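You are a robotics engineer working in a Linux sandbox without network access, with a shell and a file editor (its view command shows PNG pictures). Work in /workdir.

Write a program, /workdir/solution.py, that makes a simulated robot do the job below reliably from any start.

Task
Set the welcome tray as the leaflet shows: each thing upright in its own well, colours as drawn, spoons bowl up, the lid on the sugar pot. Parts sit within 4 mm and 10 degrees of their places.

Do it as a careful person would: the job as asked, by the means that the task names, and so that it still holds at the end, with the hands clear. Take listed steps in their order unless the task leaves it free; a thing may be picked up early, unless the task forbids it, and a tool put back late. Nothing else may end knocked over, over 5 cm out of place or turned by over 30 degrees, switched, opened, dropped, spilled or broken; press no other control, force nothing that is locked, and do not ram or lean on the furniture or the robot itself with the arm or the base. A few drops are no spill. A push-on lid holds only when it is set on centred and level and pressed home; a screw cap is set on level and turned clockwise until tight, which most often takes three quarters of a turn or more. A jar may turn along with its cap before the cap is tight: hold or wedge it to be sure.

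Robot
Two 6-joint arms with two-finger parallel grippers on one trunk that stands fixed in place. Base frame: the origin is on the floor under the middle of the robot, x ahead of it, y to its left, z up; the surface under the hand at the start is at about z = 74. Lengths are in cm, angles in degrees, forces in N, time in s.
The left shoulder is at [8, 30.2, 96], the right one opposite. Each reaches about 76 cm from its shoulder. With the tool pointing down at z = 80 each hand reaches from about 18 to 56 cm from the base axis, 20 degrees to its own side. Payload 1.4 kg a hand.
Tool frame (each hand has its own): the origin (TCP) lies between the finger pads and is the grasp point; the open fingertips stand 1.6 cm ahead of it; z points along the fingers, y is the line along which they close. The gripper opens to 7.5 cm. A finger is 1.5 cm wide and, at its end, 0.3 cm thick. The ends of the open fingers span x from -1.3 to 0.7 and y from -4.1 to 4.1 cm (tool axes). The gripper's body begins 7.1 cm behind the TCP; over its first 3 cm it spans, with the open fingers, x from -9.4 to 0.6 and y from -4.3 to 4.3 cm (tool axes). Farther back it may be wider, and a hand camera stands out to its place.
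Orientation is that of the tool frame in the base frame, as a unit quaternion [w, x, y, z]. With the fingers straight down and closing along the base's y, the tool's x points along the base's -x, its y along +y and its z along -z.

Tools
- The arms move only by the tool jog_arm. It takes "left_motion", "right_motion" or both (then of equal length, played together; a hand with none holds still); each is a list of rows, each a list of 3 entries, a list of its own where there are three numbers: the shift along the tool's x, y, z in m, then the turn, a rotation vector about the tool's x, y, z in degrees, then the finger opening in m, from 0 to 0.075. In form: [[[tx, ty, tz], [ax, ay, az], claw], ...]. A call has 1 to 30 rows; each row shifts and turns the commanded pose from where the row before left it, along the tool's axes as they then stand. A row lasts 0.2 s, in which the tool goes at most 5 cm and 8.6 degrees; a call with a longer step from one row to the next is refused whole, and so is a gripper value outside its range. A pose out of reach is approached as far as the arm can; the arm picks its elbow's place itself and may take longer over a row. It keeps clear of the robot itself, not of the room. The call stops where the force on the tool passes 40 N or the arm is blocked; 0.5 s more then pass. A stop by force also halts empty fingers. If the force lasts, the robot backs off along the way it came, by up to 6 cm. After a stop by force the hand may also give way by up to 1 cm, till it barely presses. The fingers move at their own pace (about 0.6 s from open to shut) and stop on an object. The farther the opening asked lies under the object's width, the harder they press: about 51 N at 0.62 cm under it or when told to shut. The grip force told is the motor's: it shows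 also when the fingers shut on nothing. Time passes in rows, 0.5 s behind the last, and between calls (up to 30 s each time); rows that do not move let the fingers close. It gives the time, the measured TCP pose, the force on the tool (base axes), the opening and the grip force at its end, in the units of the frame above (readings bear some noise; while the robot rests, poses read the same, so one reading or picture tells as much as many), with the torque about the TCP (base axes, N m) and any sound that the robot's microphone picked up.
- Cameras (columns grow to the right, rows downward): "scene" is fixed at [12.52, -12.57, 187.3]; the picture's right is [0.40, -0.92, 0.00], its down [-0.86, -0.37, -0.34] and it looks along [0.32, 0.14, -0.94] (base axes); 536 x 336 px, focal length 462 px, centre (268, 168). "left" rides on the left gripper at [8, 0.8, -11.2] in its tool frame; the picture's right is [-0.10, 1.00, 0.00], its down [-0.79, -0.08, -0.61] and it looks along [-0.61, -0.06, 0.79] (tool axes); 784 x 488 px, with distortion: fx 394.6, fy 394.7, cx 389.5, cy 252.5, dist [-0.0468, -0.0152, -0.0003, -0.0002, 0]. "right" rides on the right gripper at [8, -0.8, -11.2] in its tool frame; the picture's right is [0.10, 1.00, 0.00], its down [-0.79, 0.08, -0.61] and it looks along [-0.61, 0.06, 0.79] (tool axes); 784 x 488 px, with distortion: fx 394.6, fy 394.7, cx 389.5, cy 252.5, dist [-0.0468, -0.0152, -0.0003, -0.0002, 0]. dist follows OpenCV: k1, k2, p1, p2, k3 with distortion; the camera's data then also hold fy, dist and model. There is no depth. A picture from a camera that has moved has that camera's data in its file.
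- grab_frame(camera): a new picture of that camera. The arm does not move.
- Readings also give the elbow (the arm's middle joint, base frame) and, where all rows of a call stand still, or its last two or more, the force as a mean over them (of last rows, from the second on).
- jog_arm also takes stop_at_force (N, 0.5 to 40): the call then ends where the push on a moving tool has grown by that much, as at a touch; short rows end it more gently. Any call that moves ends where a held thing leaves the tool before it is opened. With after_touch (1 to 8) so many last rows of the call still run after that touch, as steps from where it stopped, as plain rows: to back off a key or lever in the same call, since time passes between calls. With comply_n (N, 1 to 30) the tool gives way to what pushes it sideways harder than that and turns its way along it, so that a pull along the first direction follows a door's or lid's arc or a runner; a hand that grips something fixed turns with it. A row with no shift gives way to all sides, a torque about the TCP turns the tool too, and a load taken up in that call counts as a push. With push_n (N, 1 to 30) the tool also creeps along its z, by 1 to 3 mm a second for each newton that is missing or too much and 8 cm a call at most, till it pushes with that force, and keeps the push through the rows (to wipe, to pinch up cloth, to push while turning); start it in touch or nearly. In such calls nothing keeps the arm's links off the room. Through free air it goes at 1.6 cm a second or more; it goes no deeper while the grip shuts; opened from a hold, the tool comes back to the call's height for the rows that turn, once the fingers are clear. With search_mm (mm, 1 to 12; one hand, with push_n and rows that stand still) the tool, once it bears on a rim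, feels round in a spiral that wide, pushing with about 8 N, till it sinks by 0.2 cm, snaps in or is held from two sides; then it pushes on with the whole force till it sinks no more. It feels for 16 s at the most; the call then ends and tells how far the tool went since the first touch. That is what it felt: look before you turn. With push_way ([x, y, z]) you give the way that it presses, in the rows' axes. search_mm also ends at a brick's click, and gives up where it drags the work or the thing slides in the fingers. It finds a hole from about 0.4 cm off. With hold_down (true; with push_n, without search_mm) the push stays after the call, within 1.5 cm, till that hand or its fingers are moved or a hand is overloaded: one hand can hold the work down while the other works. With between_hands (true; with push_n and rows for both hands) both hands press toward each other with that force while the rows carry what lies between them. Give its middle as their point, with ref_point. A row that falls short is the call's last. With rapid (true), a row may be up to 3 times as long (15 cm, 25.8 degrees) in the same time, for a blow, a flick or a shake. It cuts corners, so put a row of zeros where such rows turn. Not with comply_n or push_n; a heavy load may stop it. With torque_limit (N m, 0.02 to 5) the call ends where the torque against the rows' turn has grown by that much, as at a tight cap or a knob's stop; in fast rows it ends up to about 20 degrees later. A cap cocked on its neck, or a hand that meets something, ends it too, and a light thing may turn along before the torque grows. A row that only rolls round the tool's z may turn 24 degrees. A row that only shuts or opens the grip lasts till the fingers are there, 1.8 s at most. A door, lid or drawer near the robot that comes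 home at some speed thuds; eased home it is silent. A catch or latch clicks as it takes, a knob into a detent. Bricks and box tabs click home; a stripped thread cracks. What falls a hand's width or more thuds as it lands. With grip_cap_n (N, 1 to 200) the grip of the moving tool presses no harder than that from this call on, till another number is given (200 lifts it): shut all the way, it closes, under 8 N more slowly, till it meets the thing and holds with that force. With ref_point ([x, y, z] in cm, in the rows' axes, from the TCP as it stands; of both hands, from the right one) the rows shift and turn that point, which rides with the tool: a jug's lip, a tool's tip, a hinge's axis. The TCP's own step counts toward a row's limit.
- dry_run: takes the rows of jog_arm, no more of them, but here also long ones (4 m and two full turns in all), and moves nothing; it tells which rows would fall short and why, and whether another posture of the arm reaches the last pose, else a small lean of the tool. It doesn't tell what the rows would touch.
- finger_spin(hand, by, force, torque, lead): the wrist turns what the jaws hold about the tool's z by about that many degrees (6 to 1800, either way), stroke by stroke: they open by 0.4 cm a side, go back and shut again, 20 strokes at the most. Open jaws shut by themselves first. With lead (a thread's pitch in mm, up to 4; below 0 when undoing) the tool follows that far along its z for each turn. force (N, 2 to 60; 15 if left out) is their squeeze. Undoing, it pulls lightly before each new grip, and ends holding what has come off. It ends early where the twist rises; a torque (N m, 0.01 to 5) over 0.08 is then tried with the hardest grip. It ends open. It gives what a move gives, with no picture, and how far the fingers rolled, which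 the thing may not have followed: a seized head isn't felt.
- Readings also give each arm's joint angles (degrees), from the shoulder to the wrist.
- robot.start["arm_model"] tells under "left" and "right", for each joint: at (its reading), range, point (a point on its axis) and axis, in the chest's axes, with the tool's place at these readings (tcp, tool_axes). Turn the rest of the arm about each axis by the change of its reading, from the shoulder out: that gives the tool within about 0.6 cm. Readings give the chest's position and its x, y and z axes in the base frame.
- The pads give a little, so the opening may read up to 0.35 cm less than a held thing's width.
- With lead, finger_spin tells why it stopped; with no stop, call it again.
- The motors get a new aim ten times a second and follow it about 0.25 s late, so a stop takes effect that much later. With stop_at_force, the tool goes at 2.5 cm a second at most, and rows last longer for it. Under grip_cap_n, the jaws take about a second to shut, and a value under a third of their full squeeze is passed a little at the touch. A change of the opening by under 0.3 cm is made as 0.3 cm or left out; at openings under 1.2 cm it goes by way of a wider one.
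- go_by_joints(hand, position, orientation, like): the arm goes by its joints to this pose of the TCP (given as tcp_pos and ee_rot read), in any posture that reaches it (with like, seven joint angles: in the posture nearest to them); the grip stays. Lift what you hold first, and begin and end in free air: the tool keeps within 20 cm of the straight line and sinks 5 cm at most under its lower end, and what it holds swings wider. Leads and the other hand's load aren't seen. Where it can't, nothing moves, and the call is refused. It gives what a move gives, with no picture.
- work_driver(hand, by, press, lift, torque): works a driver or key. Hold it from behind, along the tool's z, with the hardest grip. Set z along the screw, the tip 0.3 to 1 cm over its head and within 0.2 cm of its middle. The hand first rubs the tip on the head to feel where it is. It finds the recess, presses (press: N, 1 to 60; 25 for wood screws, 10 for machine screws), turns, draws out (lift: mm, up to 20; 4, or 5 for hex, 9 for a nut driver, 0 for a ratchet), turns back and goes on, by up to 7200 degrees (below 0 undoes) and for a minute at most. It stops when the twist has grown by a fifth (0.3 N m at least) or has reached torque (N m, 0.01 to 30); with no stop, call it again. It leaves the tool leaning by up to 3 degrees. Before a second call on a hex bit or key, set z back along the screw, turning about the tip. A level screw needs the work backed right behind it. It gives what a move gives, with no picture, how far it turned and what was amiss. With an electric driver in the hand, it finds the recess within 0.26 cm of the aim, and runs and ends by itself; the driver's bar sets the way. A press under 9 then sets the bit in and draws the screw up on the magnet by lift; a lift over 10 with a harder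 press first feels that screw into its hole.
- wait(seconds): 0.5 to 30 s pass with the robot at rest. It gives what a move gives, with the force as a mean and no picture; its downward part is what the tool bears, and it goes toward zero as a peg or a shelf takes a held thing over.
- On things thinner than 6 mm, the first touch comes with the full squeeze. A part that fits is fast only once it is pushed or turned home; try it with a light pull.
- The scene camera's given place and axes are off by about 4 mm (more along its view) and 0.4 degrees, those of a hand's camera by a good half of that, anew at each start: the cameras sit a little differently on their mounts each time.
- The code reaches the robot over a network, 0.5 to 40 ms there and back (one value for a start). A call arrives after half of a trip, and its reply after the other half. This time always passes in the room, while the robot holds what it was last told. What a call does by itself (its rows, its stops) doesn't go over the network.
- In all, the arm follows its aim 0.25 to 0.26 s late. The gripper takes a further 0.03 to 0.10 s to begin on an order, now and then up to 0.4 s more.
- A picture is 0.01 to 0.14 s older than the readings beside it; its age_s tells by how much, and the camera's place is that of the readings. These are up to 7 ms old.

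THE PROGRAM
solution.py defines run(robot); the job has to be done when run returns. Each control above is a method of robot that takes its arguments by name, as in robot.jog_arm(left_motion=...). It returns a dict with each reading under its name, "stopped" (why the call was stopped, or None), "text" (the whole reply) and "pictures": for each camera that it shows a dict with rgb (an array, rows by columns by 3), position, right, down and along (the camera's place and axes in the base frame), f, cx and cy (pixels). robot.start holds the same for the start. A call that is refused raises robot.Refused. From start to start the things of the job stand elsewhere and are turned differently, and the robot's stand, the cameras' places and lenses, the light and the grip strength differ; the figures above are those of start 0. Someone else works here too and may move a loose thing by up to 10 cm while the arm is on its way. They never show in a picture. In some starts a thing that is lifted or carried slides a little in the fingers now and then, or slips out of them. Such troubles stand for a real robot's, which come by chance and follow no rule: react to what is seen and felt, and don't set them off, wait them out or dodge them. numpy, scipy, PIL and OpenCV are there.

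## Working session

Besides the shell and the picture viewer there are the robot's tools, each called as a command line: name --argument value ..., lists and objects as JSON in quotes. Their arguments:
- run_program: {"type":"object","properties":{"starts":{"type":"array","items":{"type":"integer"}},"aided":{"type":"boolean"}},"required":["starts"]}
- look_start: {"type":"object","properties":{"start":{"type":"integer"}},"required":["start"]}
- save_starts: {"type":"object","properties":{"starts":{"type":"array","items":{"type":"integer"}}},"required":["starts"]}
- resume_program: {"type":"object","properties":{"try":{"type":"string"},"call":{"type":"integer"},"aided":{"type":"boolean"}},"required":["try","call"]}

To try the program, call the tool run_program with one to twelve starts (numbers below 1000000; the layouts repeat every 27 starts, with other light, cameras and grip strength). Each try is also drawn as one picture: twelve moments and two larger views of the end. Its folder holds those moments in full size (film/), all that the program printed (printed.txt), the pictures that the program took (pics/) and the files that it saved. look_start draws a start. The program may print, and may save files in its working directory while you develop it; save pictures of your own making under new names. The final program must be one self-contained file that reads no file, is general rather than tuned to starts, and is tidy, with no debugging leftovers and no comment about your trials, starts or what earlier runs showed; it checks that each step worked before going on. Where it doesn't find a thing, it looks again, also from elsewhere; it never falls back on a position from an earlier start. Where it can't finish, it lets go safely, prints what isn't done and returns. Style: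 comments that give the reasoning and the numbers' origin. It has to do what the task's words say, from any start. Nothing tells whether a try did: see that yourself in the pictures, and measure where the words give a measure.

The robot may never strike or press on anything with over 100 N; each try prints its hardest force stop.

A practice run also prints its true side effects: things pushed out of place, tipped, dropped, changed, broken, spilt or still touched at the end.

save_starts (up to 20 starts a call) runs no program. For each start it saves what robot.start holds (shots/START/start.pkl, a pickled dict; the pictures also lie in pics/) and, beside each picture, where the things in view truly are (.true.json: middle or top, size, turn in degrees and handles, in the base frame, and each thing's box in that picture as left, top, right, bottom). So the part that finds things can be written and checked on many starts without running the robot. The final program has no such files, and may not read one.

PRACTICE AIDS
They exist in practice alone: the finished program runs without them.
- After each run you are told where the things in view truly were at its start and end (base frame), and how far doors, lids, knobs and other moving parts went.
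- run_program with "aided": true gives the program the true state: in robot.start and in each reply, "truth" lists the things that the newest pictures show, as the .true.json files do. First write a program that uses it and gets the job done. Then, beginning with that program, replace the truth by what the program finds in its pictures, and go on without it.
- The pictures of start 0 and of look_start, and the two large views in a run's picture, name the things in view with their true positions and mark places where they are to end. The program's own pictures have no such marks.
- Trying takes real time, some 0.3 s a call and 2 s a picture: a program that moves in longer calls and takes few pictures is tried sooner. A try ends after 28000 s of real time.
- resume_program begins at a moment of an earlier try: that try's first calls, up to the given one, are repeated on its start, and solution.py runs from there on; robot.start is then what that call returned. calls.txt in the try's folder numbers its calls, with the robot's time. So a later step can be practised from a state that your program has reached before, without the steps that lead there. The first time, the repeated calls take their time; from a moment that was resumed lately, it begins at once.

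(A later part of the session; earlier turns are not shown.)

View /tmp/a.png

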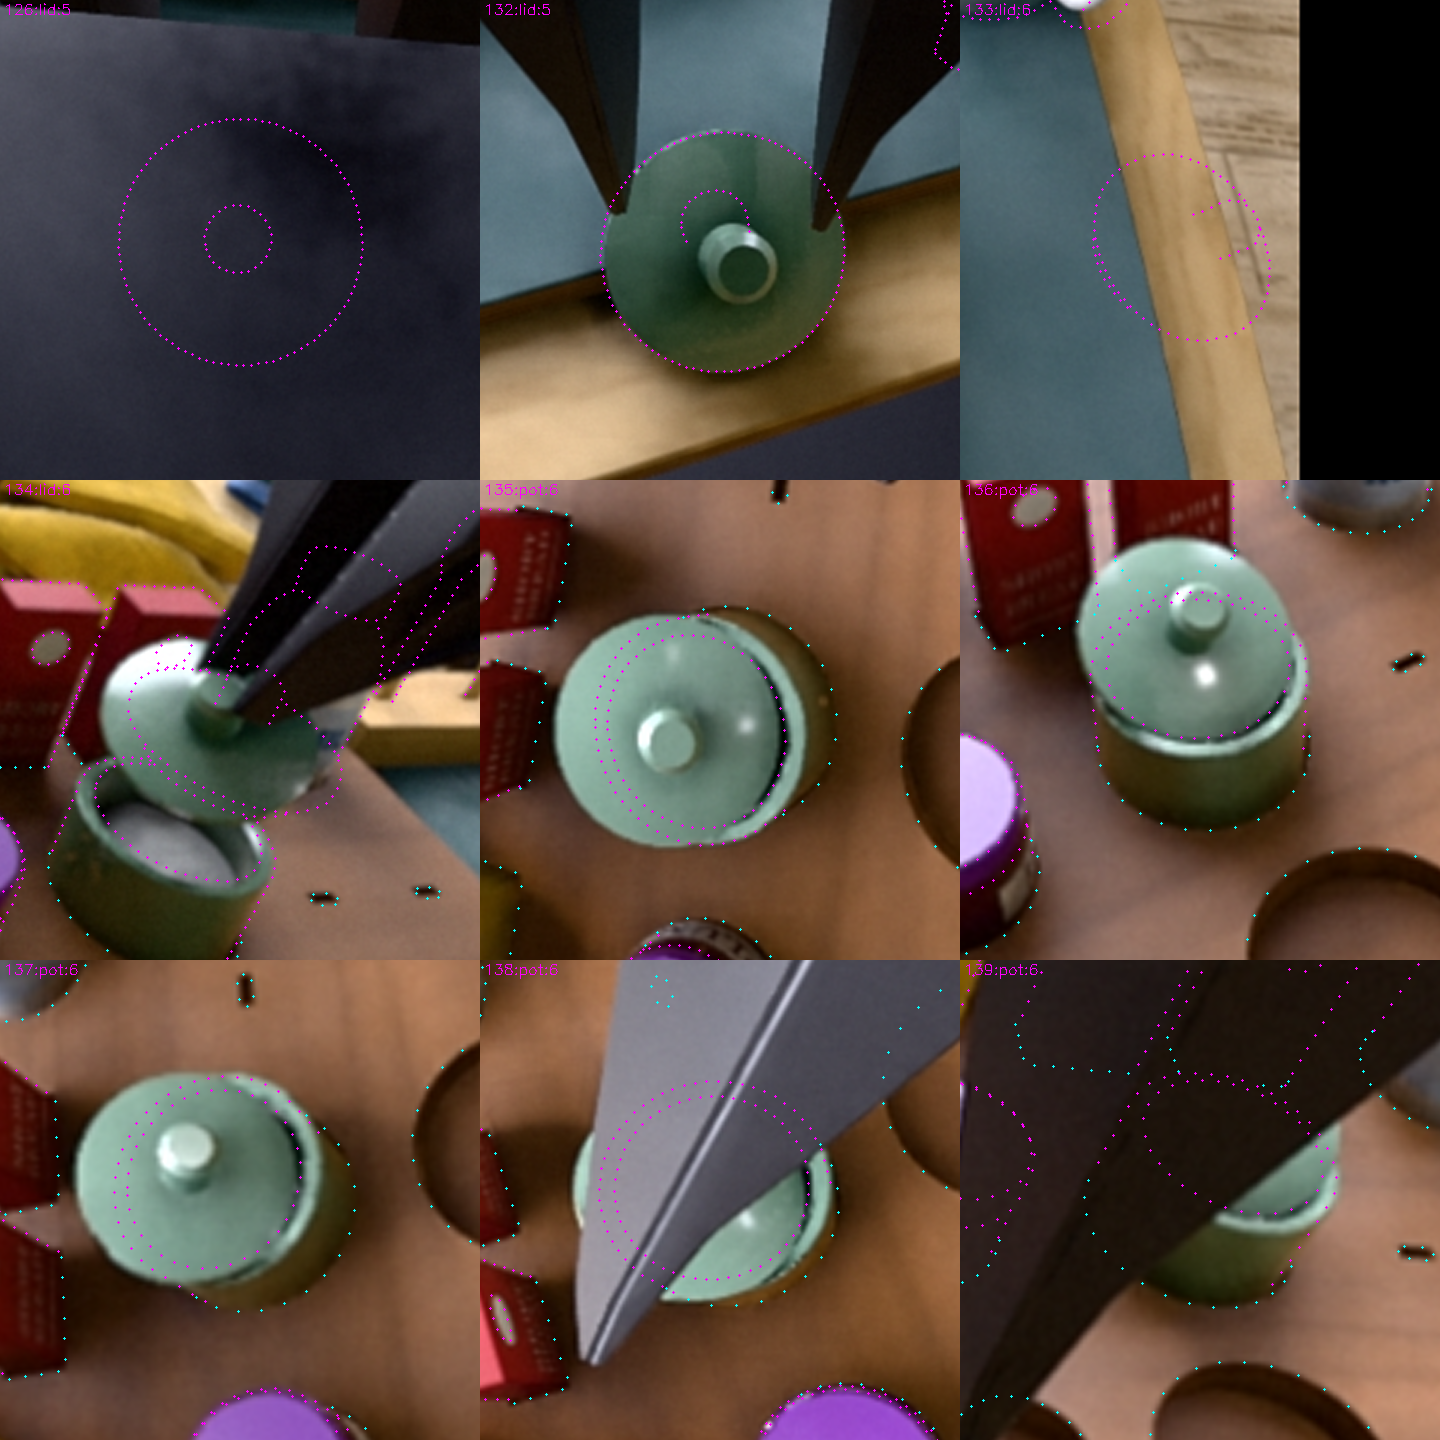

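```bash
cd /workdir; cat src/25_kinds.py; sed -n 1,180p src/20_world.py
```

```text
# --------------------------------------------------------------------------- the sorts of things

class Kind:
    """The shape and colours of one sort of thing.  Its origin is under its middle, x is its front."""

    def __init__(self, solids, marks=(), rests=(), symmetry=0, lines=()):
        """`marks` are (colour, test of points) pairs, `rests` the ways to lie beside standing upright.

        `symmetry` is how often it looks the same in a full turn about its z; 0 stands for round.
        `lines` are thin plates whose outlines show on its surface.
        """
        self.solids, self.rests, self.symmetry = solids, [np.eye(4), *rests], symmetry
        self.hull = Solid(np.vstack([s.corners for s in solids]))
        self.height = self.hull.corners[:, 2].max()
        self.middle = np.array([0, 0, self.height / 2])
        self.stands = np.ptp(self.hull.corners[:, 0]) > 1          # a flatter thing falls over
        self.size = np.linalg.norm(self.hull.corners - self.middle, axis=1).max()
        self.outlined = [*solids, *lines]
        self.dotted = symmetry == 2                                # those are the cartons

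        # Points on the surface, from a sequence that spreads any number of the first ones evenly.
        faces = np.vstack([s.corners[s.hull.simplices] for s in solids])
        owner = np.concatenate([np.full(len(s.hull.simplices), k) for k, s in enumerate(solids)])
        normals = np.vstack([s.hull.equations[:, :3] for s in solids])
        order = np.lexsort((np.arctan2(normals[:, 1], normals[:, 0]).round(2), normals[:, 2].round(1), owner))
        faces, owner, normals = faces[order], owner[order], normals[order]
        sides = faces[:, 1:] - faces[:, :1]
        area = np.cumsum(np.linalg.norm(np.cross(sides[:, 0], sides[:, 1]), axis=1)) / 2
        draws = (0.5 + np.arange(SKIN)[:, None] * np.array([0.618034, 0.414214, 0.732051])) % 1
        k, uv = np.searchsorted(area, draws[:, 0] * area[-1]), draws[:, 1:]
        uv = np.where(uv.sum(1, keepdims=True) > 1, 1 - uv, uv)
        self.points = faces[k, 0] + (uv[..., None] * sides[k]).sum(1)
        self.areas = normals[k] * area[-1] / SKIN
        self.colours = np.array([COLOURS.index(s.colour) for s in solids])[owner[k]]
        for colour, test in marks:
            self.colours[test(*self.points.T)] = COLOURS.index(colour)
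        self.bare = np.ones((len(SIGHTS), SKIN), bool)        # from which sides no other solid hides a point
        for (j, solid), (row, sight) in itertools.product(enumerate(solids * (len(solids) > 1)), zip(self.bare, SIGHTS)):
            row[owner[k] != j] &= ~solid.hides(np.eye(4), 100 * sight, self.points[owner[k] != j], 0.01)
        corners = self.hull.corners[self.hull.hull.vertices]
        self.bumpers = np.vstack([corners[::1 if len(corners) < 30 else 2], self.points[:120]])


SKIN = 1200
SIGHTS = np.array([turn(Z, 137.5 * k)[:3, :3] @ (np.sqrt(1 - z * z), 0, z) for k, z in enumerate(np.linspace(-1, 1, 200))])
ON_FACE, ON_SIDE, ON_HEAD = turn(Y, 90), turn(X, 90), turn(X, 180)


def carton(depth, width, height, colour, dot_z, dot_radius):
    """The white dot on both faces tells the top from the bottom."""
    dot = ("white", lambda x, y, z: np.hypot(y, z - dot_z) < dot_radius)
    discs = apply(shift(z=dot_z) @ turn(Y, np.array([90, -90])), rim(dot_radius, depth / 2, "white").corners)
    return Kind([block((-depth / 2, depth / 2), (-width / 2, width / 2), (0, height), colour)], [dot],
                [ON_FACE, ON_SIDE, ON_HEAD], 2, [Solid(disc, "white") for disc in discs])


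def jar(colour):
    return Kind([lathe([(1.8, 0), (1.97, 0.2), (1.97, 3.3), (1.8, 3.5)], colour + " jam"),
                 lathe([(2.0, 3.5), (2.0, 4.3), (1.9, 4.4)], colour)], rests=[ON_FACE], lines=[rim(1.9, 4.4, colour)])


def capsule(colour):
    return Kind([lathe([(1.25, 0), (1.42, 0.17), (1.55, 2.88)], colour), lathe([(1.8, 2.88), (1.8, 3.0)], colour)],
                rests=[turn(Y, 84), ON_HEAD])


def rim(radius, height, colour):
    return lathe([(radius, height + 0.03), (radius, height + 0.04)], colour)


def oval(half_x, half_y, low, high, colour):
    a, b = np.radians(grid(np.arange(0, 360, 30), np.arange(-90, 91, 22.5))).T
    return Solid(np.c_[half_x * np.cos(b) * np.cos(a), half_y * np.cos(b) * np.sin(a),
                       (low + high + (high - low) * np.sin(b)) / 2], colour)


def slab(corners, thickness, colour):
    """A plate with these (x, z) corners."""
    return Solid([(x, side * thickness / 2, z) for x, z in corners for side in (1, -1)], colour)


HANDLE = Kind([slab(corners, 0.55, "white") for corners in (
    [(2.85, 4.3), (2.85, 4.85), (4.4, 4.85), (4.4, 4.3)], [(4.4, 1.8), (4.4, 4.85), (4.95, 4.3), (4.95, 2.35)],
    [(2.85, 1.8), (2.85, 2.35), (4.4, 2.35), (4.4, 1.8)])])
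KINDS = {
    **{colour + " tea": carton(2.2, 4.6, 6.4, colour, 4.85, 0.92) for colour in ("blue", "green", "yellow")},
    "shortbread": carton(1.6, 3.0, 7.6, "red", 6.23, 0.6),
    "milk": Kind([lathe([(1.9, 0), (2.1, 0.25), (2.1, 5.9), (1.8, 6.9), (1.3, 7.6)], "white"),
                  lathe([(1.42, 8.05), (1.42, 9.1), (1.35, 9.2)], "sky")], rests=[ON_FACE]),
    "card": Kind([block((-0.1, 0.1), (-4.5, 4.5), (0, 10.5), "paper")], rests=[ON_FACE], symmetry=1,
                 lines=[block((0.13 * side, 0.14 * side), (-4.1, 4.1), (0.4, 10.1), "paper") for side in (1, -1)]),
    **{colour + " jam": jar(colour) for colour in ("red", "orange", "purple")},
    "pot": Kind([lathe([(2.4, 0), (2.6, 0.2), (2.6, 3.9), (2.5, 4.0)], "celadon")],
                [("sugar", lambda x, y, z: (z > 3.9) & (np.hypot(x, y) < 2.2))], [ON_FACE], lines=[rim(2.2, 4.0, "celadon")]),
    "lid": Kind([lathe([(2.05, 0), (2.05, 0.7)], "celadon"), lathe([(2.6, 0.7), (2.6, 1.0), (0.7, 1.45)], "celadon"),
                 lathe([(0.65, 1.45), (0.65, 2.55), (0.5, 2.7)], "celadon")], rests=[turn(Y, 140)]),
    "spoon": Kind([block((-0.1, 0.1), (-0.4, 0.4), (0, 7.6), "steel"), oval(0.25, 1.1, 7.3, 10.7, "steel")],
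                  rests=[ON_FACE], symmetry=1),
    **{colour + " capsule": capsule(colour) for colour in ("gold", "teal")},
    "cup": Kind([lathe([(2.65, 0), (2.85, 0.25), (2.85, 5.7), (2.8, 5.8)], "white"), *HANDLE.solids],
                rests=[turn(X, 90) @ turn(Z, a) for a in (-35, 90, 215)] + [ON_HEAD], symmetry=1, lines=[rim(2.62, 5.8, "white")]),
}


# ------------------------------------------------------------------------- the fixed furniture
# All of it is measured from pictures, in the tray's frame.

TABLE_Z, MAT_Z, TRAY_Z, RACK_Z = 74.0, 75.2, 77.4, 77.2
TRAY = ((-11.3, 11.3), (-18.0, 18.0))
MAT = ((-21.1, 11.0), (-42.9, 42.9))
RACK = ((7.4, 11.0), (-42.0, -20.5))
TABLE = ((-25.5, 14.0), (-57.0, 57.0))               # the part of it where things may lie
FURNITURE = [block(*TRAY, (MAT_Z, TRAY_Z)), block(*MAT, (TABLE_Z, MAT_Z)), block(*RACK, (MAT_Z, RACK_Z))]
CLOTHS = ((14.0, 40.0), (-60.0, -2.0), 79.5)         # the duster and the shirts behind the mat
LEAFLET = np.array([0.866, 0.0, -0.5, 25.3])         # it leans back by 30 degrees and stands behind this plane
LEAFLET_SPAN = (-3.0, 48.0)
PLATFORM = ((-9.0, 15.6), (-42.0, 42.0), 85.2)       # the arms' common foot plate, in the base frame
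PLATE = block(*PLATFORM[:2], (80, PLATFORM[2]))

# The wells in the leaflet's order: x, y, depth, then the radius, or half the length along x and along y.
WELLS = {
    "blue tea": (6.05, 14.2, 1.6, 1.2, 2.4), "green tea": (6.05, 8.4, 1.6, 1.2, 2.4), "yellow tea": (6.05, 2.6, 1.6, 1.2, 2.4),
    "shortbread 1": (6.05, -3.6, 1.6, 0.9, 1.6), "shortbread 2": (6.05, -8.0, 1.6, 0.9, 1.6), "milk": (6.05, -14.2, 1.6, 2.2),
    "card": (10.25, 2.0, 1.6, 0.16, 4.6),
    "red jam": (-0.75, 14.2, 1.4, 2.1), "orange jam": (-0.75, 8.0, 1.4, 2.1), "purple jam": (-0.75, 1.8, 1.4, 2.1),
    "pot": (-0.15, -5.4, 1.2, 2.7), "spoon 1": (-0.55, -11.4, 1.8, 0.2, 0.48), "spoon 2": (-0.55, -15.4, 1.8, 0.2, 0.48),
    "gold capsule 1": (-7.55, 15.2, 1.2, 1.63), "teal capsule 1": (-7.55, 10.2, 1.2, 1.63),
    "gold capsule 2": (-7.55, 5.2, 1.2, 1.63), "teal capsule 2": (-7.55, 0.2, 1.2, 1.63),
    "cup 1": (-7.35, -5.8, 1.2, 2.92), "cup 2": (-7.35, -14.0, 1.2, 2.92),
}
# The rack's slots, in which the spoons and the card stand at first.
SLOTS = {"spoon 3": (9.27, -22.75, 1.6, 0.2, 0.48), "spoon 4": (9.27, -27.55, 1.6, 0.2, 0.48), "card 2": (9.07, -36.75, 1.6, 0.16, 4.6)}
STEPS = [step for well in WELLS for step in ((well, "lid") if well == "pot" else (well,))]

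# Where a thing stands when it is seated, and how deep below the rim.  The cups' handles point to
# the robot.  The lid's plug reaches 0.7 cm into the pot, which is 4 cm high.
SEATS = {name: (shift(x, y, rim - depth) @ turn(Z, 180 * ("cup" in name)), depth)
         for holes, rim in ((WELLS, TRAY_Z), (SLOTS, RACK_Z)) for name, (x, y, depth, *_) in holes.items()}
SEATS["lid"] = (SEATS["pot"][0] @ shift(z=4.0 - 0.7), 0.7)


def sort_of(seat):
    return seat.rstrip(" 1234")


def inside(points, area, margin=0.0):
    (x0, x1), (y0, y1) = area[:2]
    x, y = points[..., 0], points[..., 1]
    return (x > x0 - margin) & (x < x1 + margin) & (y > y0 - margin) & (y < y1 + margin)


def height_maps():
    """The furniture's height for each millimetre of the table: with the holes closed, and open.

    The holes are made 2.5 mm wider all round, so that a roughly known thing still sinks in.
    """
    xs, ys = (np.arange(low + 0.05, high, 0.1) for low, high in TABLE)
    points = grid(xs, ys).reshape(len(xs), len(ys), 2)
    tops = np.select([inside(points, TRAY), inside(points, RACK), inside(points, MAT)], [TRAY_Z, RACK_Z, MAT_Z], TABLE_Z)
    floors = tops.copy()
    for x, y, depth, *size in [*WELLS.values(), *SLOTS.values()]:
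        off = abs(points - (x, y))
        floors[((off - size).max(-1) if len(size) == 2 else np.linalg.norm(off, axis=-1) - size[0]) < 0.25] -= depth
    return tops, floors


TOPS, FLOORS = height_maps()


def ground_height(points, heights=FLOORS):
    i, j = (np.clip((points[..., k] - TABLE[k][0]) * 10, 0, heights.shape[k] - 1).astype(int) for k in (0, 1))
    return heights[i, j]


def landmark_edges():
    """Points on the wells' rims and the furniture's outlines.

    A row holds the point, the outward direction, how the colour changes going inward, and when
    the point is on the outline: 0 always, 1 if its side faces the camera, -1 if it faces away.
    """
    # A change of hue alone is not mistaken for the edge of a shadow.
    darker, redder = unit(np.array([[-1.0, -1, -1], [1, -0.2, -0.8]]))
    rows = []

    def sides(xs, ys, heights, changes, pitch):
        corners = np.array([(xs[0], ys[0]), (xs[0], ys[1]), (xs[1], ys[1]), (xs[1], ys[0]), (xs[0], ys[0])])
        for a, b, outward, change in zip(corners, corners[1:], (-X, Y, X, -Y), changes):
            count = int(np.ceil(np.linalg.norm(b - a) / pitch))
            for t, (z, when) in itertools.product((np.arange(count) + 0.5) / count, heights):
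                if change is not None:
                    rows.append(np.r_[a + (b - a) * t, z, outward, change, when])

    for x, y, _, *size in WELLS.values():
        if len(size) == 1:
            for a in np.linspace(0, 2 * np.pi, 28, endpoint=False):
                outward = np.array([np.cos(a), np.sin(a), 0])
                rows.append(np.r_[(x, y, TRAY_Z) + size[0] * outward, outward, darker, 0])
        else:
            sides((x - size[0], x + size[0]), (y - size[1], y + size[1]), [(TRAY_Z, 0)], [darker] * 4, 0.6)
    sides(*TRAY, [(TRAY_Z, -1), (MAT_Z + 0.15, 1)], [redder, redder, darker, redder], 0.8)      # its shadow hides the foot
    sides(*MAT, [(MAT_Z, -1), (TABLE_Z, 1)], [-redder] * 4, 1.0)
    sides(*RACK, [(RACK_Z, -1), (MAT_Z + 0.15, 1)], [redder, redder, None, None], 1.0)
    return np.array(rows)


LANDMARKS = landmark_edges()


# ------------------------------------------------------------------------------------ the hand
# A finger as the cameras show it: at each z of the tool, the x of its back edge and its
# thickness.  Its front edge is straight.

FINGER = np.array([(1.6, -0.4, 0.3), (0.0, -1.75, 0.5), (-1.45, -2.7, 0.7), (-3.2, -3.8, 1.45), (-4.4, -6.3, 2.1),
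                   (-5.0, -9.6, 2.4), (-6.5, -9.6, 2.7)])
FINGER_FRONT = 0.7
FULLY_OPEN = 7.5
# Its silhouette in its own hand's camera: x, distance from the pad's face, z.
FINGER_OUTLINE = np.array([(-3.76, 0, -3.2), (-1.72, 0, 0.02), (-0.46, 0, 1.4), (0.6, 0, 1.42), (0.6, 0.28, 1.42),
                           (0.75, 0.66, -1.45), (0.75, 1.56, -3.6)])


def finger_pieces(width):
    """The corners of convex pieces that make up both fingers."""
    return [np.array([(x, side * (width / 2 + y), z) for z, back, thick in FINGER[k:k + 2]
                      for x in (back, FINGER_FRONT) for y in (0, thick)])
            for side in (1, -1) for k in range(len(FINGER) - 1)]


def shut_hand():
    """Balls (x, y, z, radius, finger) that cover the hand: points on the fingers, larger ones behind."""
    balls = []
    for z in (1.6, 0.8, 0.0, -0.7, -1.45, -2.3, -3.2, -4.4, -5.0):
        back, thick = (np.interp(-z, -FINGER[:, 0], FINGER[:, k]) for k in (1, 2))
        for x in np.linspace(back, FINGER_FRONT, int(np.ceil((FINGER_FRONT - back) / 1.7)) + 1):
            balls += [(x, side * y, z, 0, side) for side in (1, -1) for y in (0, thick)]
    balls += [(x, y, -7.5, 1.2, 0) for x in (-8.6, -6, -3, -0.4) for y in (-3.6, -1.2, 1.2, 3.6)]      # slide rail
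    balls += [(-8.3, 0, -9.6, 1.9, 0)] + [(-CRANK, 0, z, 3.0, 0) for z in (-11, -14, -17)]            # motors
    balls += [(x, 0, -12, 0.9, 0) for x in (0, 1.5, 3, 4.5, 6)]                                        # camera rod
    balls += [(8.3, y, -12, 1.8, 0) for y in (-0.8, 0.8)]                                              # camera
    return np.array(balls, float)


SHUT_HAND = shut_hand()


def hand_balls(width):
    """The hand's balls (x, y, z, radius) at an opening, or at each of an array of openings."""
    return SHUT_HAND[:, :4] + np.asarray(width)[..., None, None] / 2 * SHUT_HAND[:, 4:] * (0, 1, 0, 0)


class Obstacles:
    """The room as upright prisms with rounded corners, so that straight up is always free."""

    def __init__(self, prisms):
        """A prism is x, y, heading, half length, half width, rounding radius, top."""
        self.prisms = np.array(prisms, float).reshape(-1, 7)

    def distance(self, points):
        """From each point to the nearest prism or the leaflet, up to 5 cm; negative inside."""
        flat = points.reshape(-1, 3).astype(np.float32)
        near = np.maximum(-(flat @ LEAFLET[:3] + LEAFLET[3]),
                          np.maximum(LEAFLET_SPAN[0] - flat[:, 1], flat[:, 1] - LEAFLET_SPAN[1]))
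        near = np.minimum(near, flat[:, 2] - TABLE_Z)
        for x, y, heading, a, b, radius, top in self.prisms.tolist():
            size = np.hypot(a, b) + radius + 5
            i = np.nonzero((flat[:, 2] < top + 5) & (abs(flat[:, 0] - x) < size) & (abs(flat[:, 1] - y) < size))[0]
            dx, dy, dz = (flat[i] - np.float32([x, y, top])).T
            c, s = np.cos(np.radians(heading)), np.sin(np.radians(heading))
            u, v = abs(c * dx + s * dy) - a, abs(c * dy - s * dx) - b
            side = np.hypot(np.maximum(u, 0), np.maximum(v, 0)) + np.minimum(np.maximum(u, v), 0) - radius
            gap = np.hypot(np.maximum(side, 0), np.maximum(dz, 0)) + np.minimum(np.maximum(side, dz), 0)
            near[i] = np.minimum(near[i], gap)
        return np.minimum(near, 5).reshape(points.shape[:-1])

    def clearance(self, poses, balls):
        """The least room (up to 2 cm or more) around balls that ride on each of the poses."""
        return (self.distance(apply(poses, balls[..., :3])) - balls[..., 3]).min(-1)


def prism(xs, ys, top, frame=np.eye(4)):
    x, y, _ = apply(frame, np.array([np.mean(xs), np.mean(ys), 0]))
    return (x, y, np.degrees(np.arctan2(frame[1, 0], frame[0, 0])), np.ptp(xs) / 2, np.ptp(ys) / 2, 0, top)
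```

```bash
cd /workdir; cat src/50_arm.py
```

```text
# ------------------------------------------------------------------------------------- an arm

class Calibration:
    """Kalman filter for how an arm's true pose differs from what its motors read."""

    # Standard deviations beforehand, sized to the errors of some millimetres and 2 to 6 degrees.
    OFFSET, SAG, PLAY, FOOT, MOUNT, DRIFT = (slice(*s) for s in ((0, 6), (6, 12), (12, 18), (18, 24), (24, 30), (30, 36)))
    SIGMA = np.r_[1.2, 0.8, 0.8, 2.0, 2.0, 2.5,         # zero of each joint
                  0.01, 0.1, 0.1, 0.25, 0.25, 0.1,      # sag, in degrees per N m of the arm's weight
                  [0.07] * 6,                           # backlash
                  0.8, 0.8, 0.4, 0.5, 0.6, 0.6,         # the arm's foot against the tray
                  [0.25] * 3, [0.25] * 3,               # the camera on the hand
                  [0.04] * 3, [0.07] * 3]               # the rest, which changes with the posture

    def __init__(self, foot):
        self.nominal_foot = foot
        self.state = np.zeros(len(self.SIGMA))
        self.doubt = np.diag(self.SIGMA ** 2)
        self.sightings = 0

    @property
    def foot(self):
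        return nudge(self.nominal_foot, self.state[self.FOOT])

    @property
    def mount_error(self):
        return nudge(np.eye(4), self.state[self.MOUNT])

    @staticmethod
    def axes(frames):
        return np.stack([f[..., :3, k] for f, k in zip(frames, (2, 1, 1, 1, 2, 0))], -2)

    def weight_torques(self, frames):
        """Of the links' rough masses (kg) on each joint, in N m."""
        joints = np.stack([f[..., :3, 3] for f in frames[:6]], -2)
        hand = frames[5][..., :3, 3] + 6 * frames[5][..., :3, 0]
        loads = (((joints[..., 1, :] + joints[..., 2, :]) / 2, 1.5, 2), ((joints[..., 2, :] + joints[..., 3, :]) / 2, 1.0, 3),
                 (joints[..., 4, :], 0.5, 4), (hand, 1.0, 6))
        moment = sum(np.cross(at[..., None, :] - joints, -0.0981 * mass * Z) * (np.arange(6) < borne_by)[:, None]
                     for at, mass, borne_by in loads)
        return (moment * self.axes(frames)).sum(-1)

    def joint_error(self, q, play=0.0):
        s = self.state
        return s[self.OFFSET] + s[self.SAG] * self.weight_torques(forward(q)) + s[self.PLAY] * play

    def predict(self, q, play, mount):
        """The camera's pose at the joint readings q, and its derivative by the state."""
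        frames = [self.foot @ f for f in forward(q + self.joint_error(q, play))]
        tool = frames[6]
        camera = nudge(tool @ self.mount_error @ mount, self.state[self.DRIFT])
        eye = camera[:3, 3]
        joints = np.array([np.r_[np.cross(axis, eye - f[:3, 3]) * np.radians(1), axis]
                           for f, axis in zip(frames, self.axes(frames))]).T
        return camera, np.hstack([joints, joints * self.weight_torques(frames), joints * play, lever(eye - self.foot[:3, 3]),
                                  lever(eye - tool[:3, 3]) @ np.kron(np.eye(2), tool[:3, :3]), np.eye(6)])

    def moved(self, by):
        """What was learnt about the drift fades over some 30 degrees of joint travel."""
        keep = np.ones(len(self.state))
        keep[self.DRIFT] = np.exp(-np.linalg.norm(by) / 30)
        self.state *= keep
        self.doubt = self.doubt * np.outer(keep, keep) + np.diag(self.SIGMA ** 2 * (1 - keep ** 2))

    def learn(self, slope, step, information):
        """Takes in a fit that moved the camera by `step` from the prediction."""
        # No picture is trusted beyond 0.2 mm and 0.04 degrees; the first ones less, as the
        # derivatives are still taken some degrees away from the truth.
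        floor = spread(0.02, 0.04) * (100 if self.sightings < 2 else 1)
        before = slope @ self.doubt @ slope.T
        pull = (information + inv(before)) @ step
        gain = self.doubt @ slope.T @ inv(np.eye(6) + information @ (before + floor))
        self.state = self.state + gain @ pull
        self.doubt = self.doubt - gain @ information @ slope @ self.doubt
        self.doubt = (self.doubt + self.doubt.T) / 2
        self.sightings += 1


# Friction leaves each joint about so many degrees short of its aim.
LAG = np.array([0.06, 0.33, 0.1, 0.14, 0.16, 0.08])


class Arm:
    """One arm.  `joints`, `tool` and all targets are true values; only `read` and `aim` are the motors'."""

    def __init__(self, robot, name, base):
        self.robot, self.name = robot, name
        self.foot_in_base = shift(6, 30 * SIDE[name], 96)
        self.calibration = Calibration(base @ self.foot_in_base)
        self.play = np.zeros(6)
        self.reply = robot.start
        self.read = self.aim = self.to_joints(self.reading())
        self.dragged = self.aim             # where friction alone would have left the joints
        self.width = self.opening = min(robot.start[name + "_width"], FULLY_OPEN)
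        picture = robot.start["pictures"][name]
        self.lens = Lens(picture)
        self.given_mount = inv(self.reading()) @ camera_pose(picture)
        self.mount = self.given_mount       # the camera's true pose on the fingers' frame
        self.mat_rgb = None
        self.load = None                    # the thing in the hand
        self.hold = None                    # its pose in the tool's frame
        self.gripped = 0.0                  # the opening at which it is held; 0 once it has slipped out
        self.parked = False
        self.other = None                   # the other arm

    def reading(self):
        w, x, y, z = self.reply[self.name + "_ee_rot"]
        m = shift(*self.reply[self.name + "_tcp_pos"])
        m[:3, :3] = Rotation.from_quat([x, y, z, w]).as_matrix()
        return m

    def to_joints(self, tool_in_base):
        return inverse(inv(self.foot_in_base) @ tool_in_base)

    def note(self, read):
        """Takes a new joint reading.  Backlash changes sides within 0.3 degrees of travel."""
        if np.isfinite(read).all():
            self.play = np.clip(self.play + (read - self.read) / 0.3, -1, 1)
            self.calibration.moved(read - self.read)
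            self.read = read

    @property
    def base(self):
        """The pose of the robot's base, midway between where the two arms' calibrations put it."""
        own, other = (arm.calibration.foot @ inv(arm.foot_in_base) for arm in (self, self.other))
        return nudge(own, between(own, other) / 2)

    @property
    def flange(self):
        """From the end of the kinematic chain to the fingers' frame."""
        return self.calibration.mount_error @ self.given_mount @ inv(self.mount)

    @property
    def tool(self):
        return self.calibration.predict(self.read, self.play, self.given_mount)[0] @ inv(self.mount)

    @property
    def joints(self):
        return self.read + self.calibration.joint_error(self.read, self.play)

    def pose_at(self, q):
        return self.calibration.foot @ forward(q)[6] @ self.flange

    def solve(self, tools):
        return inverse(inv(self.calibration.foot) @ tools @ inv(self.flange))

    @property
    def stops(self):
        """The joints' lowest and highest angles; the true ones and the readings both have to keep within the ranges."""
        offset = self.calibration.state[Calibration.OFFSET]
        return JOINT_LOW + np.maximum(offset, 0), JOINT_HIGH + np.minimum(offset, 0)

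    def slack(self, q):
        """Degrees to the nearest joint stop; -inf beyond reach."""
        low, high = self.stops
        return np.nan_to_num(np.minimum(q - low, high - q).min(-1), nan=-np.inf)

    def within_reach(self, column):
        """Joint angles for column coordinates; the wrist is drawn in and tilted where it has to be."""
        low, high = self.stops
        column, reach = np.array(column), np.hypot(*to_column(low + 1)[1:3])
        column[..., 1] = np.minimum(column[..., 1], np.sqrt(np.maximum(reach ** 2 - column[..., 2] ** 2, 0)))
        q = from_column(column)
        q[..., 3] = np.clip(q[..., 3], low[3] + 1, high[3] - 1)
        return q

    def raised(self, q, by):
        return self.within_reach(to_column(q) + (0, 0, by, 0, 0, 0))

    def for_motors(self, q):
        return q - self.calibration.joint_error(q, self.play)

    def rows(self, aims):
        tools = forward(np.vstack([self.aim, aims]))[6]
        steps = inv(tools[:-1]) @ tools[1:]
        spins = Rotation.from_matrix(steps[:, :3, :3]).as_rotvec(degrees=True)
        return {self.name + "_motion": [[(s[:3, 3] / 100).tolist(), r.tolist(), self.opening / 100]
                                        for s, r in zip(steps, spins)]}

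    def send(self, aims, **options):
        """Plays motor aims, one a row; raises Trouble if the arm was stopped or has lost its load."""
        self.parked, aims = False, np.array(aims)
        for _ in range(12):
            try:
                self.reply = self.robot.jog_arm(**self.rows(aims[:30]), **options)
            except self.robot.Refused as refusal:
                raise Trouble(f"the {self.name} arm refuses: {refusal}") from refusal
            self.width, stopped = self.reply[self.name + "_width"], self.reply["stopped"] or ""
            self.dragged = functools.reduce(lambda q, aim: np.clip(q, aim - LAG, aim + LAG), aims[:30], self.read)
            self.note(self.to_joints(self.reading()))
            self.aim = self.read if stopped else aims[:30][-1]
            # The robot also says so when a thing only shifts, as the card does when it snaps into line.
            gone = "left the tool" in stopped
            least = 0.04 if self.gripped < 1 else self.gripped - 0.6 if gone else 0.3
            if self.gripped and self.width < least:
                self.gripped = 0.0
                raise Trouble(f"the {self.load.name} slipped out of the fingers")
            if gone:
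                aims = self.paced(aims[np.linalg.norm(aims - self.read, axis=1).argmin():], 1.0)
            elif stopped:
                raise Trouble(f"the {self.name} arm {stopped}")
            elif not len(aims := aims[30:]):
                return
        raise Trouble(f"the {self.name} arm keeps stopping")

    def trim(self, most):
        """After a move through free air, half of the miss is put down to sag and drift, which last."""
        miss = np.clip(between(*forward([self.dragged, self.read])[6]), -most, most)
        aim = inverse(nudge(forward(self.aim)[6], miss - np.clip(miss / 2, -0.25, 0.25)))
        self.aim = aim if np.isfinite(aim).all() else self.aim

    def paced(self, aims, pace):
        """Rows along a dense path of motor aims, of `pace` cm or 7.5 degrees at most.

        They start gently and end more gently still, so that the soft arm comes to rest without swinging.
        """
        aims = np.vstack([self.aim, aims])
        tools = forward(aims)[6]
        steps = inv(tools[:-1]) @ tools[1:]
        spin = np.degrees(Rotation.from_matrix(steps[:, :3, :3]).magnitude())
        time = np.r_[0, np.cumsum(np.maximum(np.linalg.norm(steps[:, :3, 3], axis=1) / pace, spin / 7.5) + 1e-6)]
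        for count in itertools.count(2):
            k = np.arange(count)
            ticks = np.cumsum(np.minimum(np.minimum((k + 1) / 2.5, ((count - k) / 3.5) ** 1.5), 1))
            if ticks[-1] >= time[-1]:
                ticks = np.r_[ticks / ticks[-1], 1] * time[-1]
                return np.stack([np.interp(ticks, time, column) for column in aims.T], 1)

    def follow(self, path, pace=4.0):
        """Travels along a dense path of joint angles."""
        self.send(self.paced(self.for_motors(path), pace))
        # Sag explains a centimetre; beyond that the controller has held the arm back.
        if np.linalg.norm(forward(self.aim)[6][:3, 3] - forward(self.read)[6][:3, 3]) > 2:
            self.aim = self.read
            raise Trouble(f"the {self.name} arm fell short")
        self.trim(np.inf)

    def rise(self, by):
        self.follow(np.linspace(self.joints, self.raised(self.joints, by), 8), 2.0)

    def travel_to(self, poses):
        """By how much the motors have to turn for the tool to go from where it is to these poses."""
        path = self.solve(np.array([self.tool, *poses]))
        if self.slack(path[1:]).min() < -4 or not np.isfinite(path).all():
            raise Trouble(f"the {self.name} arm does not reach there")
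        return self.for_motors(path[1:]) - self.for_motors(path[0])

    def glide(self, target, pace=1.2, touching=False):
        """Moves the tool straight to a pose near by, leading each joint by its lag.

        Against something in the way it presses with about 0.5 N for each millimetre left to go.
        """
        here, times = self.tool, np.linspace(0, 1, 7)[1:]
        path = self.read + self.travel_to([nudge(here, t * between(here, target)) for t in times])
        lead = LAG * np.clip((path[-1] - self.read) / 0.05, -1, 1)
        push = self.aim - np.clip(self.aim, self.read - LAG, self.read + LAG)
        self.send(self.paced(path + lead + np.outer(1 - times, push), pace))
        if not touching:
            self.trim(0.5)

    def stir(self, radius):
        """Circles about the present aim, so that a thing pressed on a rim finds the opening."""
        angles = np.radians(np.arange(0, 481, 40))
        radii = radius * np.minimum(np.minimum(angles, angles[::-1]) / 1.2, 1)
        self.send(self.aim + self.travel_to(shift(radii * np.cos(angles), radii * np.sin(angles)) @ self.tool))

    def relax(self):
        """Takes off whatever push the arm exerts; friction keeps it where it is."""
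        self.send(self.paced([self.read], 1.0))

    def open(self, opening, rows=2):
        self.opening, self.gripped = float(min(opening, FULLY_OPEN)), 0.0
        self.send([self.aim] * rows)

    def shut(self, force):
        self.opening = 0.0
        self.send([self.aim] * 4, grip_cap_n=force)

    def allows(self, path):
        """Whether the controller, which keeps the arm off the robot itself, would follow this path."""
        aims = self.paced(self.for_motors(path), 2.5)
        aims = aims[np.unique(np.linspace(0, len(aims) - 1, 30).round().astype(int))]
        try:
            return "fall short" not in self.robot.dry_run(**self.rows(aims))["text"]
        except self.robot.Refused:
            return False

    def off_platform(self, q, balls):
        """The room between the hand and the foot plate as the controller sees it, which goes by the readings."""
        points = apply(self.foot_in_base @ forward(self.for_motors(q))[6], balls[..., :3])
        return ((abs(points) - (PLATFORM[0][1], PLATFORM[1][1], PLATFORM[2])).max(-1) - balls[..., 3]).min(-1)

    def balls(self):
        """Balls that cover the hand and what it holds."""
        balls = hand_balls(max(self.width, self.opening))
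        if self.load:
            points = apply(self.hold, self.load.kind.bumpers)
            balls = np.vstack([balls, np.c_[points, np.zeros(len(points))]])
        return balls

    def body(self, q):
        """The centres, in the tray's frame, and the radii of balls that cover the arm and its load in postures."""
        joints = [(self.calibration.foot @ frame)[..., :3, 3] for frame in forward(q)[1:5]]
        links = [np.linspace(a, b, 7, axis=-2) for a, b in zip(joints, joints[1:])]
        hand = self.balls()
        return np.concatenate([*links, apply(self.pose_at(q), hand[:, :3])], -2), np.r_[[5.0] * 21, hand[:, 3] + 0.6]

    def bulk(self, q):
        """Those balls (x, y, z, radius) in one posture that hide more than the fingers do."""
        centres, radii = self.body(q)
        return np.c_[centres, radii][radii > 0.6]

    def apart(self, postures, others):
        """For each posture the least gap to the other arm in any of its postures."""
        (centres, radii), (far, sizes) = self.body(postures), self.other.body(others)
        return np.array([(cdist(own, far.reshape(-1, 3)) - radii[:, None] - np.tile(sizes, len(others))).min() for own in centres])

    def fingers(self):
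        """The fingers as blockers."""
        tool = self.tool
        return [(Solid(corners), tool, 0.08) for corners in finger_pieces(self.width)]

    def look(self, blockers):
        """Takes a picture, finds the camera's true pose from it and improves the calibration."""
        picture = self.robot.grab_frame(camera=self.name)["pictures"][self.name]
        self.note(self.to_joints(camera_pose(picture) @ inv(self.given_mount)))
        cal, other = self.calibration, self.other
        guess, slope = cal.predict(self.read, self.play, self.given_mount)
        view = View(picture, guess)
        view.read, view.play = self.read, self.play
        view.with_fingers = self.lens.free_mask(self.mount) & view.past_plate(self.base) & view.beside(
            (ball[:3] + ball[3] * SIGHTS[::5], 0) for ball in other.bulk(other.joints))
        view.free = view.with_fingers & self.lens.free_mask(self.mount, self.width) & view.beside(
            (apply(other.tool, corners), 0.2) for corners in finger_pieces(other.width))
        blockers = blockers + [(solid, arm.tool @ arm.hold, 0.4) for arm in (self, other) if arm.load for solid in arm.load.kind.solids]
        unsure = np.sqrt(np.trace((slope @ cal.doubt @ slope.T)[3:, 3:]))
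        best, to_beat = None, 0
        # Should the picture fit badly, the arm may have been bent by a touch, or the mat been pushed. Half of
        # the edges fit even if the pose is off along the others, so a wider search may still gain much.
        for tries, wider, pushed, least, gain, enough in ((60 if unsure > 2 else 8 if unsure > 0.6 else 1, 1, 0, 20, 1, 0.72),
                                                          (12, 8, 0, 40, 1.15, 0.6), (40, 2, 1.2, 90, 1.35, 0)):
            doubt = cal.doubt.copy()
            doubt[cal.FOOT, cal.FOOT] += spread((pushed, pushed, 0), (0, 0, pushed))
            information, count, share = align(view, guess, wider * slope @ doubt @ slope.T, blockers, tries)
            # While the arm is uncalibrated, only a wide view of the wells rules out a false fit.
            if share > 0.5 and count > max(120 if unsure > 2 else least, gain * to_beat):
                best, to_beat = (doubt, between(guess, view.pose), information), count
            if best and share > enough:
                break
        if best:
            cal.doubt, step, information = best
            cal.learn(slope, step, information)
        view.pose = cal.predict(self.read, self.play, self.given_mount)[0]
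        self.mat_rgb = view.classify(self.mat_rgb)
        return view

    def realign(self, view, blockers):
        """Sets the pose of an earlier view anew, with all that has been learnt since."""
        cal = copy.deepcopy(self.calibration)
        cal.moved(np.inf)
        guess, slope = cal.predict(view.read, view.play, self.given_mount)
        if align(view, guess, slope @ cal.doubt @ slope.T, blockers)[2] < 0.5:
            view.pose = guess
        self.mat_rgb = view.classify(self.mat_rgb)

    def find_fingers(self, views):
        """Fits the camera's place on the hand to the open fingers, which alone stay sharp in the views' mean."""
        mean = copy.copy(views[0])
        mean.rgb = np.mean([view.rgb for view in views], 0, dtype=np.float32)
        mean.free, mean.pose = self.lens.free_mask(), self.given_mount.copy()
        parts = []
        for side in (1, -1):
            corners = (FINGER_OUTLINE + self.width / 2 * Y) * (1, side, 1)
            for a, b, count in zip(corners, corners[1:], (14, 8, 3, 2, 10, 16)):
                parts += [(a + (b - a) * (k + 0.5) / count, side * unit(b - a)) for k in range(count)]
        points, along = np.array(parts).transpose(1, 0, 2)
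        outward = unit(np.cross(along, points - mean.eye))
        outward *= np.sign(outward[25, 2])          # point 25 is on a fingertip's end
        for span in narrowing(14) + [2.5] * 2:
            found, across, weight = mean.edges(points, along, outward, span, lambda c, *_: -c.sum(-1) / 1.7)
            miss, slope = mean.linearise(points, mean.eye, found, across)
            slope, w, firm = slope[:, :3], robust(miss, weight, span), np.eye(3) / 0.25 ** 2
            pull = slope.T * w @ miss + firm @ (self.given_mount[:3, 3] - mean.eye)
            mean.pose[:3, 3] += np.linalg.solve(slope.T * w @ slope + firm, pull)
        self.mount = mean.pose


def route(arm, start, end, room, balls, margin=1.5):
    """A dense path of joint angles between two postures that keeps clear of the room and the other arm, or None.

    The lowest path is preferred, since a thing that slips out of the fingers then falls least.
    """
    a, b = to_column(start), to_column(end)
    ends = arm.pose_at(np.array([start, end]))
    clear = np.minimum(room.clearance(ends, balls), margin) - 0.1
    for rise, pull_in in ((0, 0), (2, 0), (4, 0), (6, 0), (8, 0), (11, 0), (8, 6), (12, 6), (15, 10), (18, 14), (-np.inf, 0)):
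        first, last = a.copy(), b.copy()
        first[2], last[2] = np.maximum((a[2], b[2]), max(a[2], b[2]) + rise)
        t = np.linspace(0, 1, 36)[:, None]
        across = first + (last - first) * t - pull_in * np.sin(np.pi * t) * (0, 1, 0, 0, 0, 0)
        up, down = (np.linspace(*pair, 2 + int(abs(pair[0][2] - pair[1][2]))) for pair in ((a, first), (last, b)))
        path = arm.within_reach(np.vstack([up, across, down]))
        path[0], path[-1] = start, end
        if arm.slack(path[2:-2]).min() < min(0, *arm.slack(path[[0, -1]])) or not np.isfinite(path).all():
            continue
        # Near its ends a path may be as tight as they are.
        poses = arm.pose_at(path)
        aside = np.linalg.norm(poses[:, None, :2, 3] - ends[:, :2, 3], axis=-1) + abs(path[:, None, 5] - path[[0, -1], 5]) / 10
        if (room.clearance(poses, balls) >= np.minimum((clear + 0.5 * np.maximum(aside - 0.3, 0)).min(1), margin)).all():
            # The controller keeps the links apart, but not the fingers and the cameras.
            gaps = arm.apart(path, arm.other.joints[None])
            if gaps.min() > min(gaps[0] - 0.3, margin):
                return path
    return None
```

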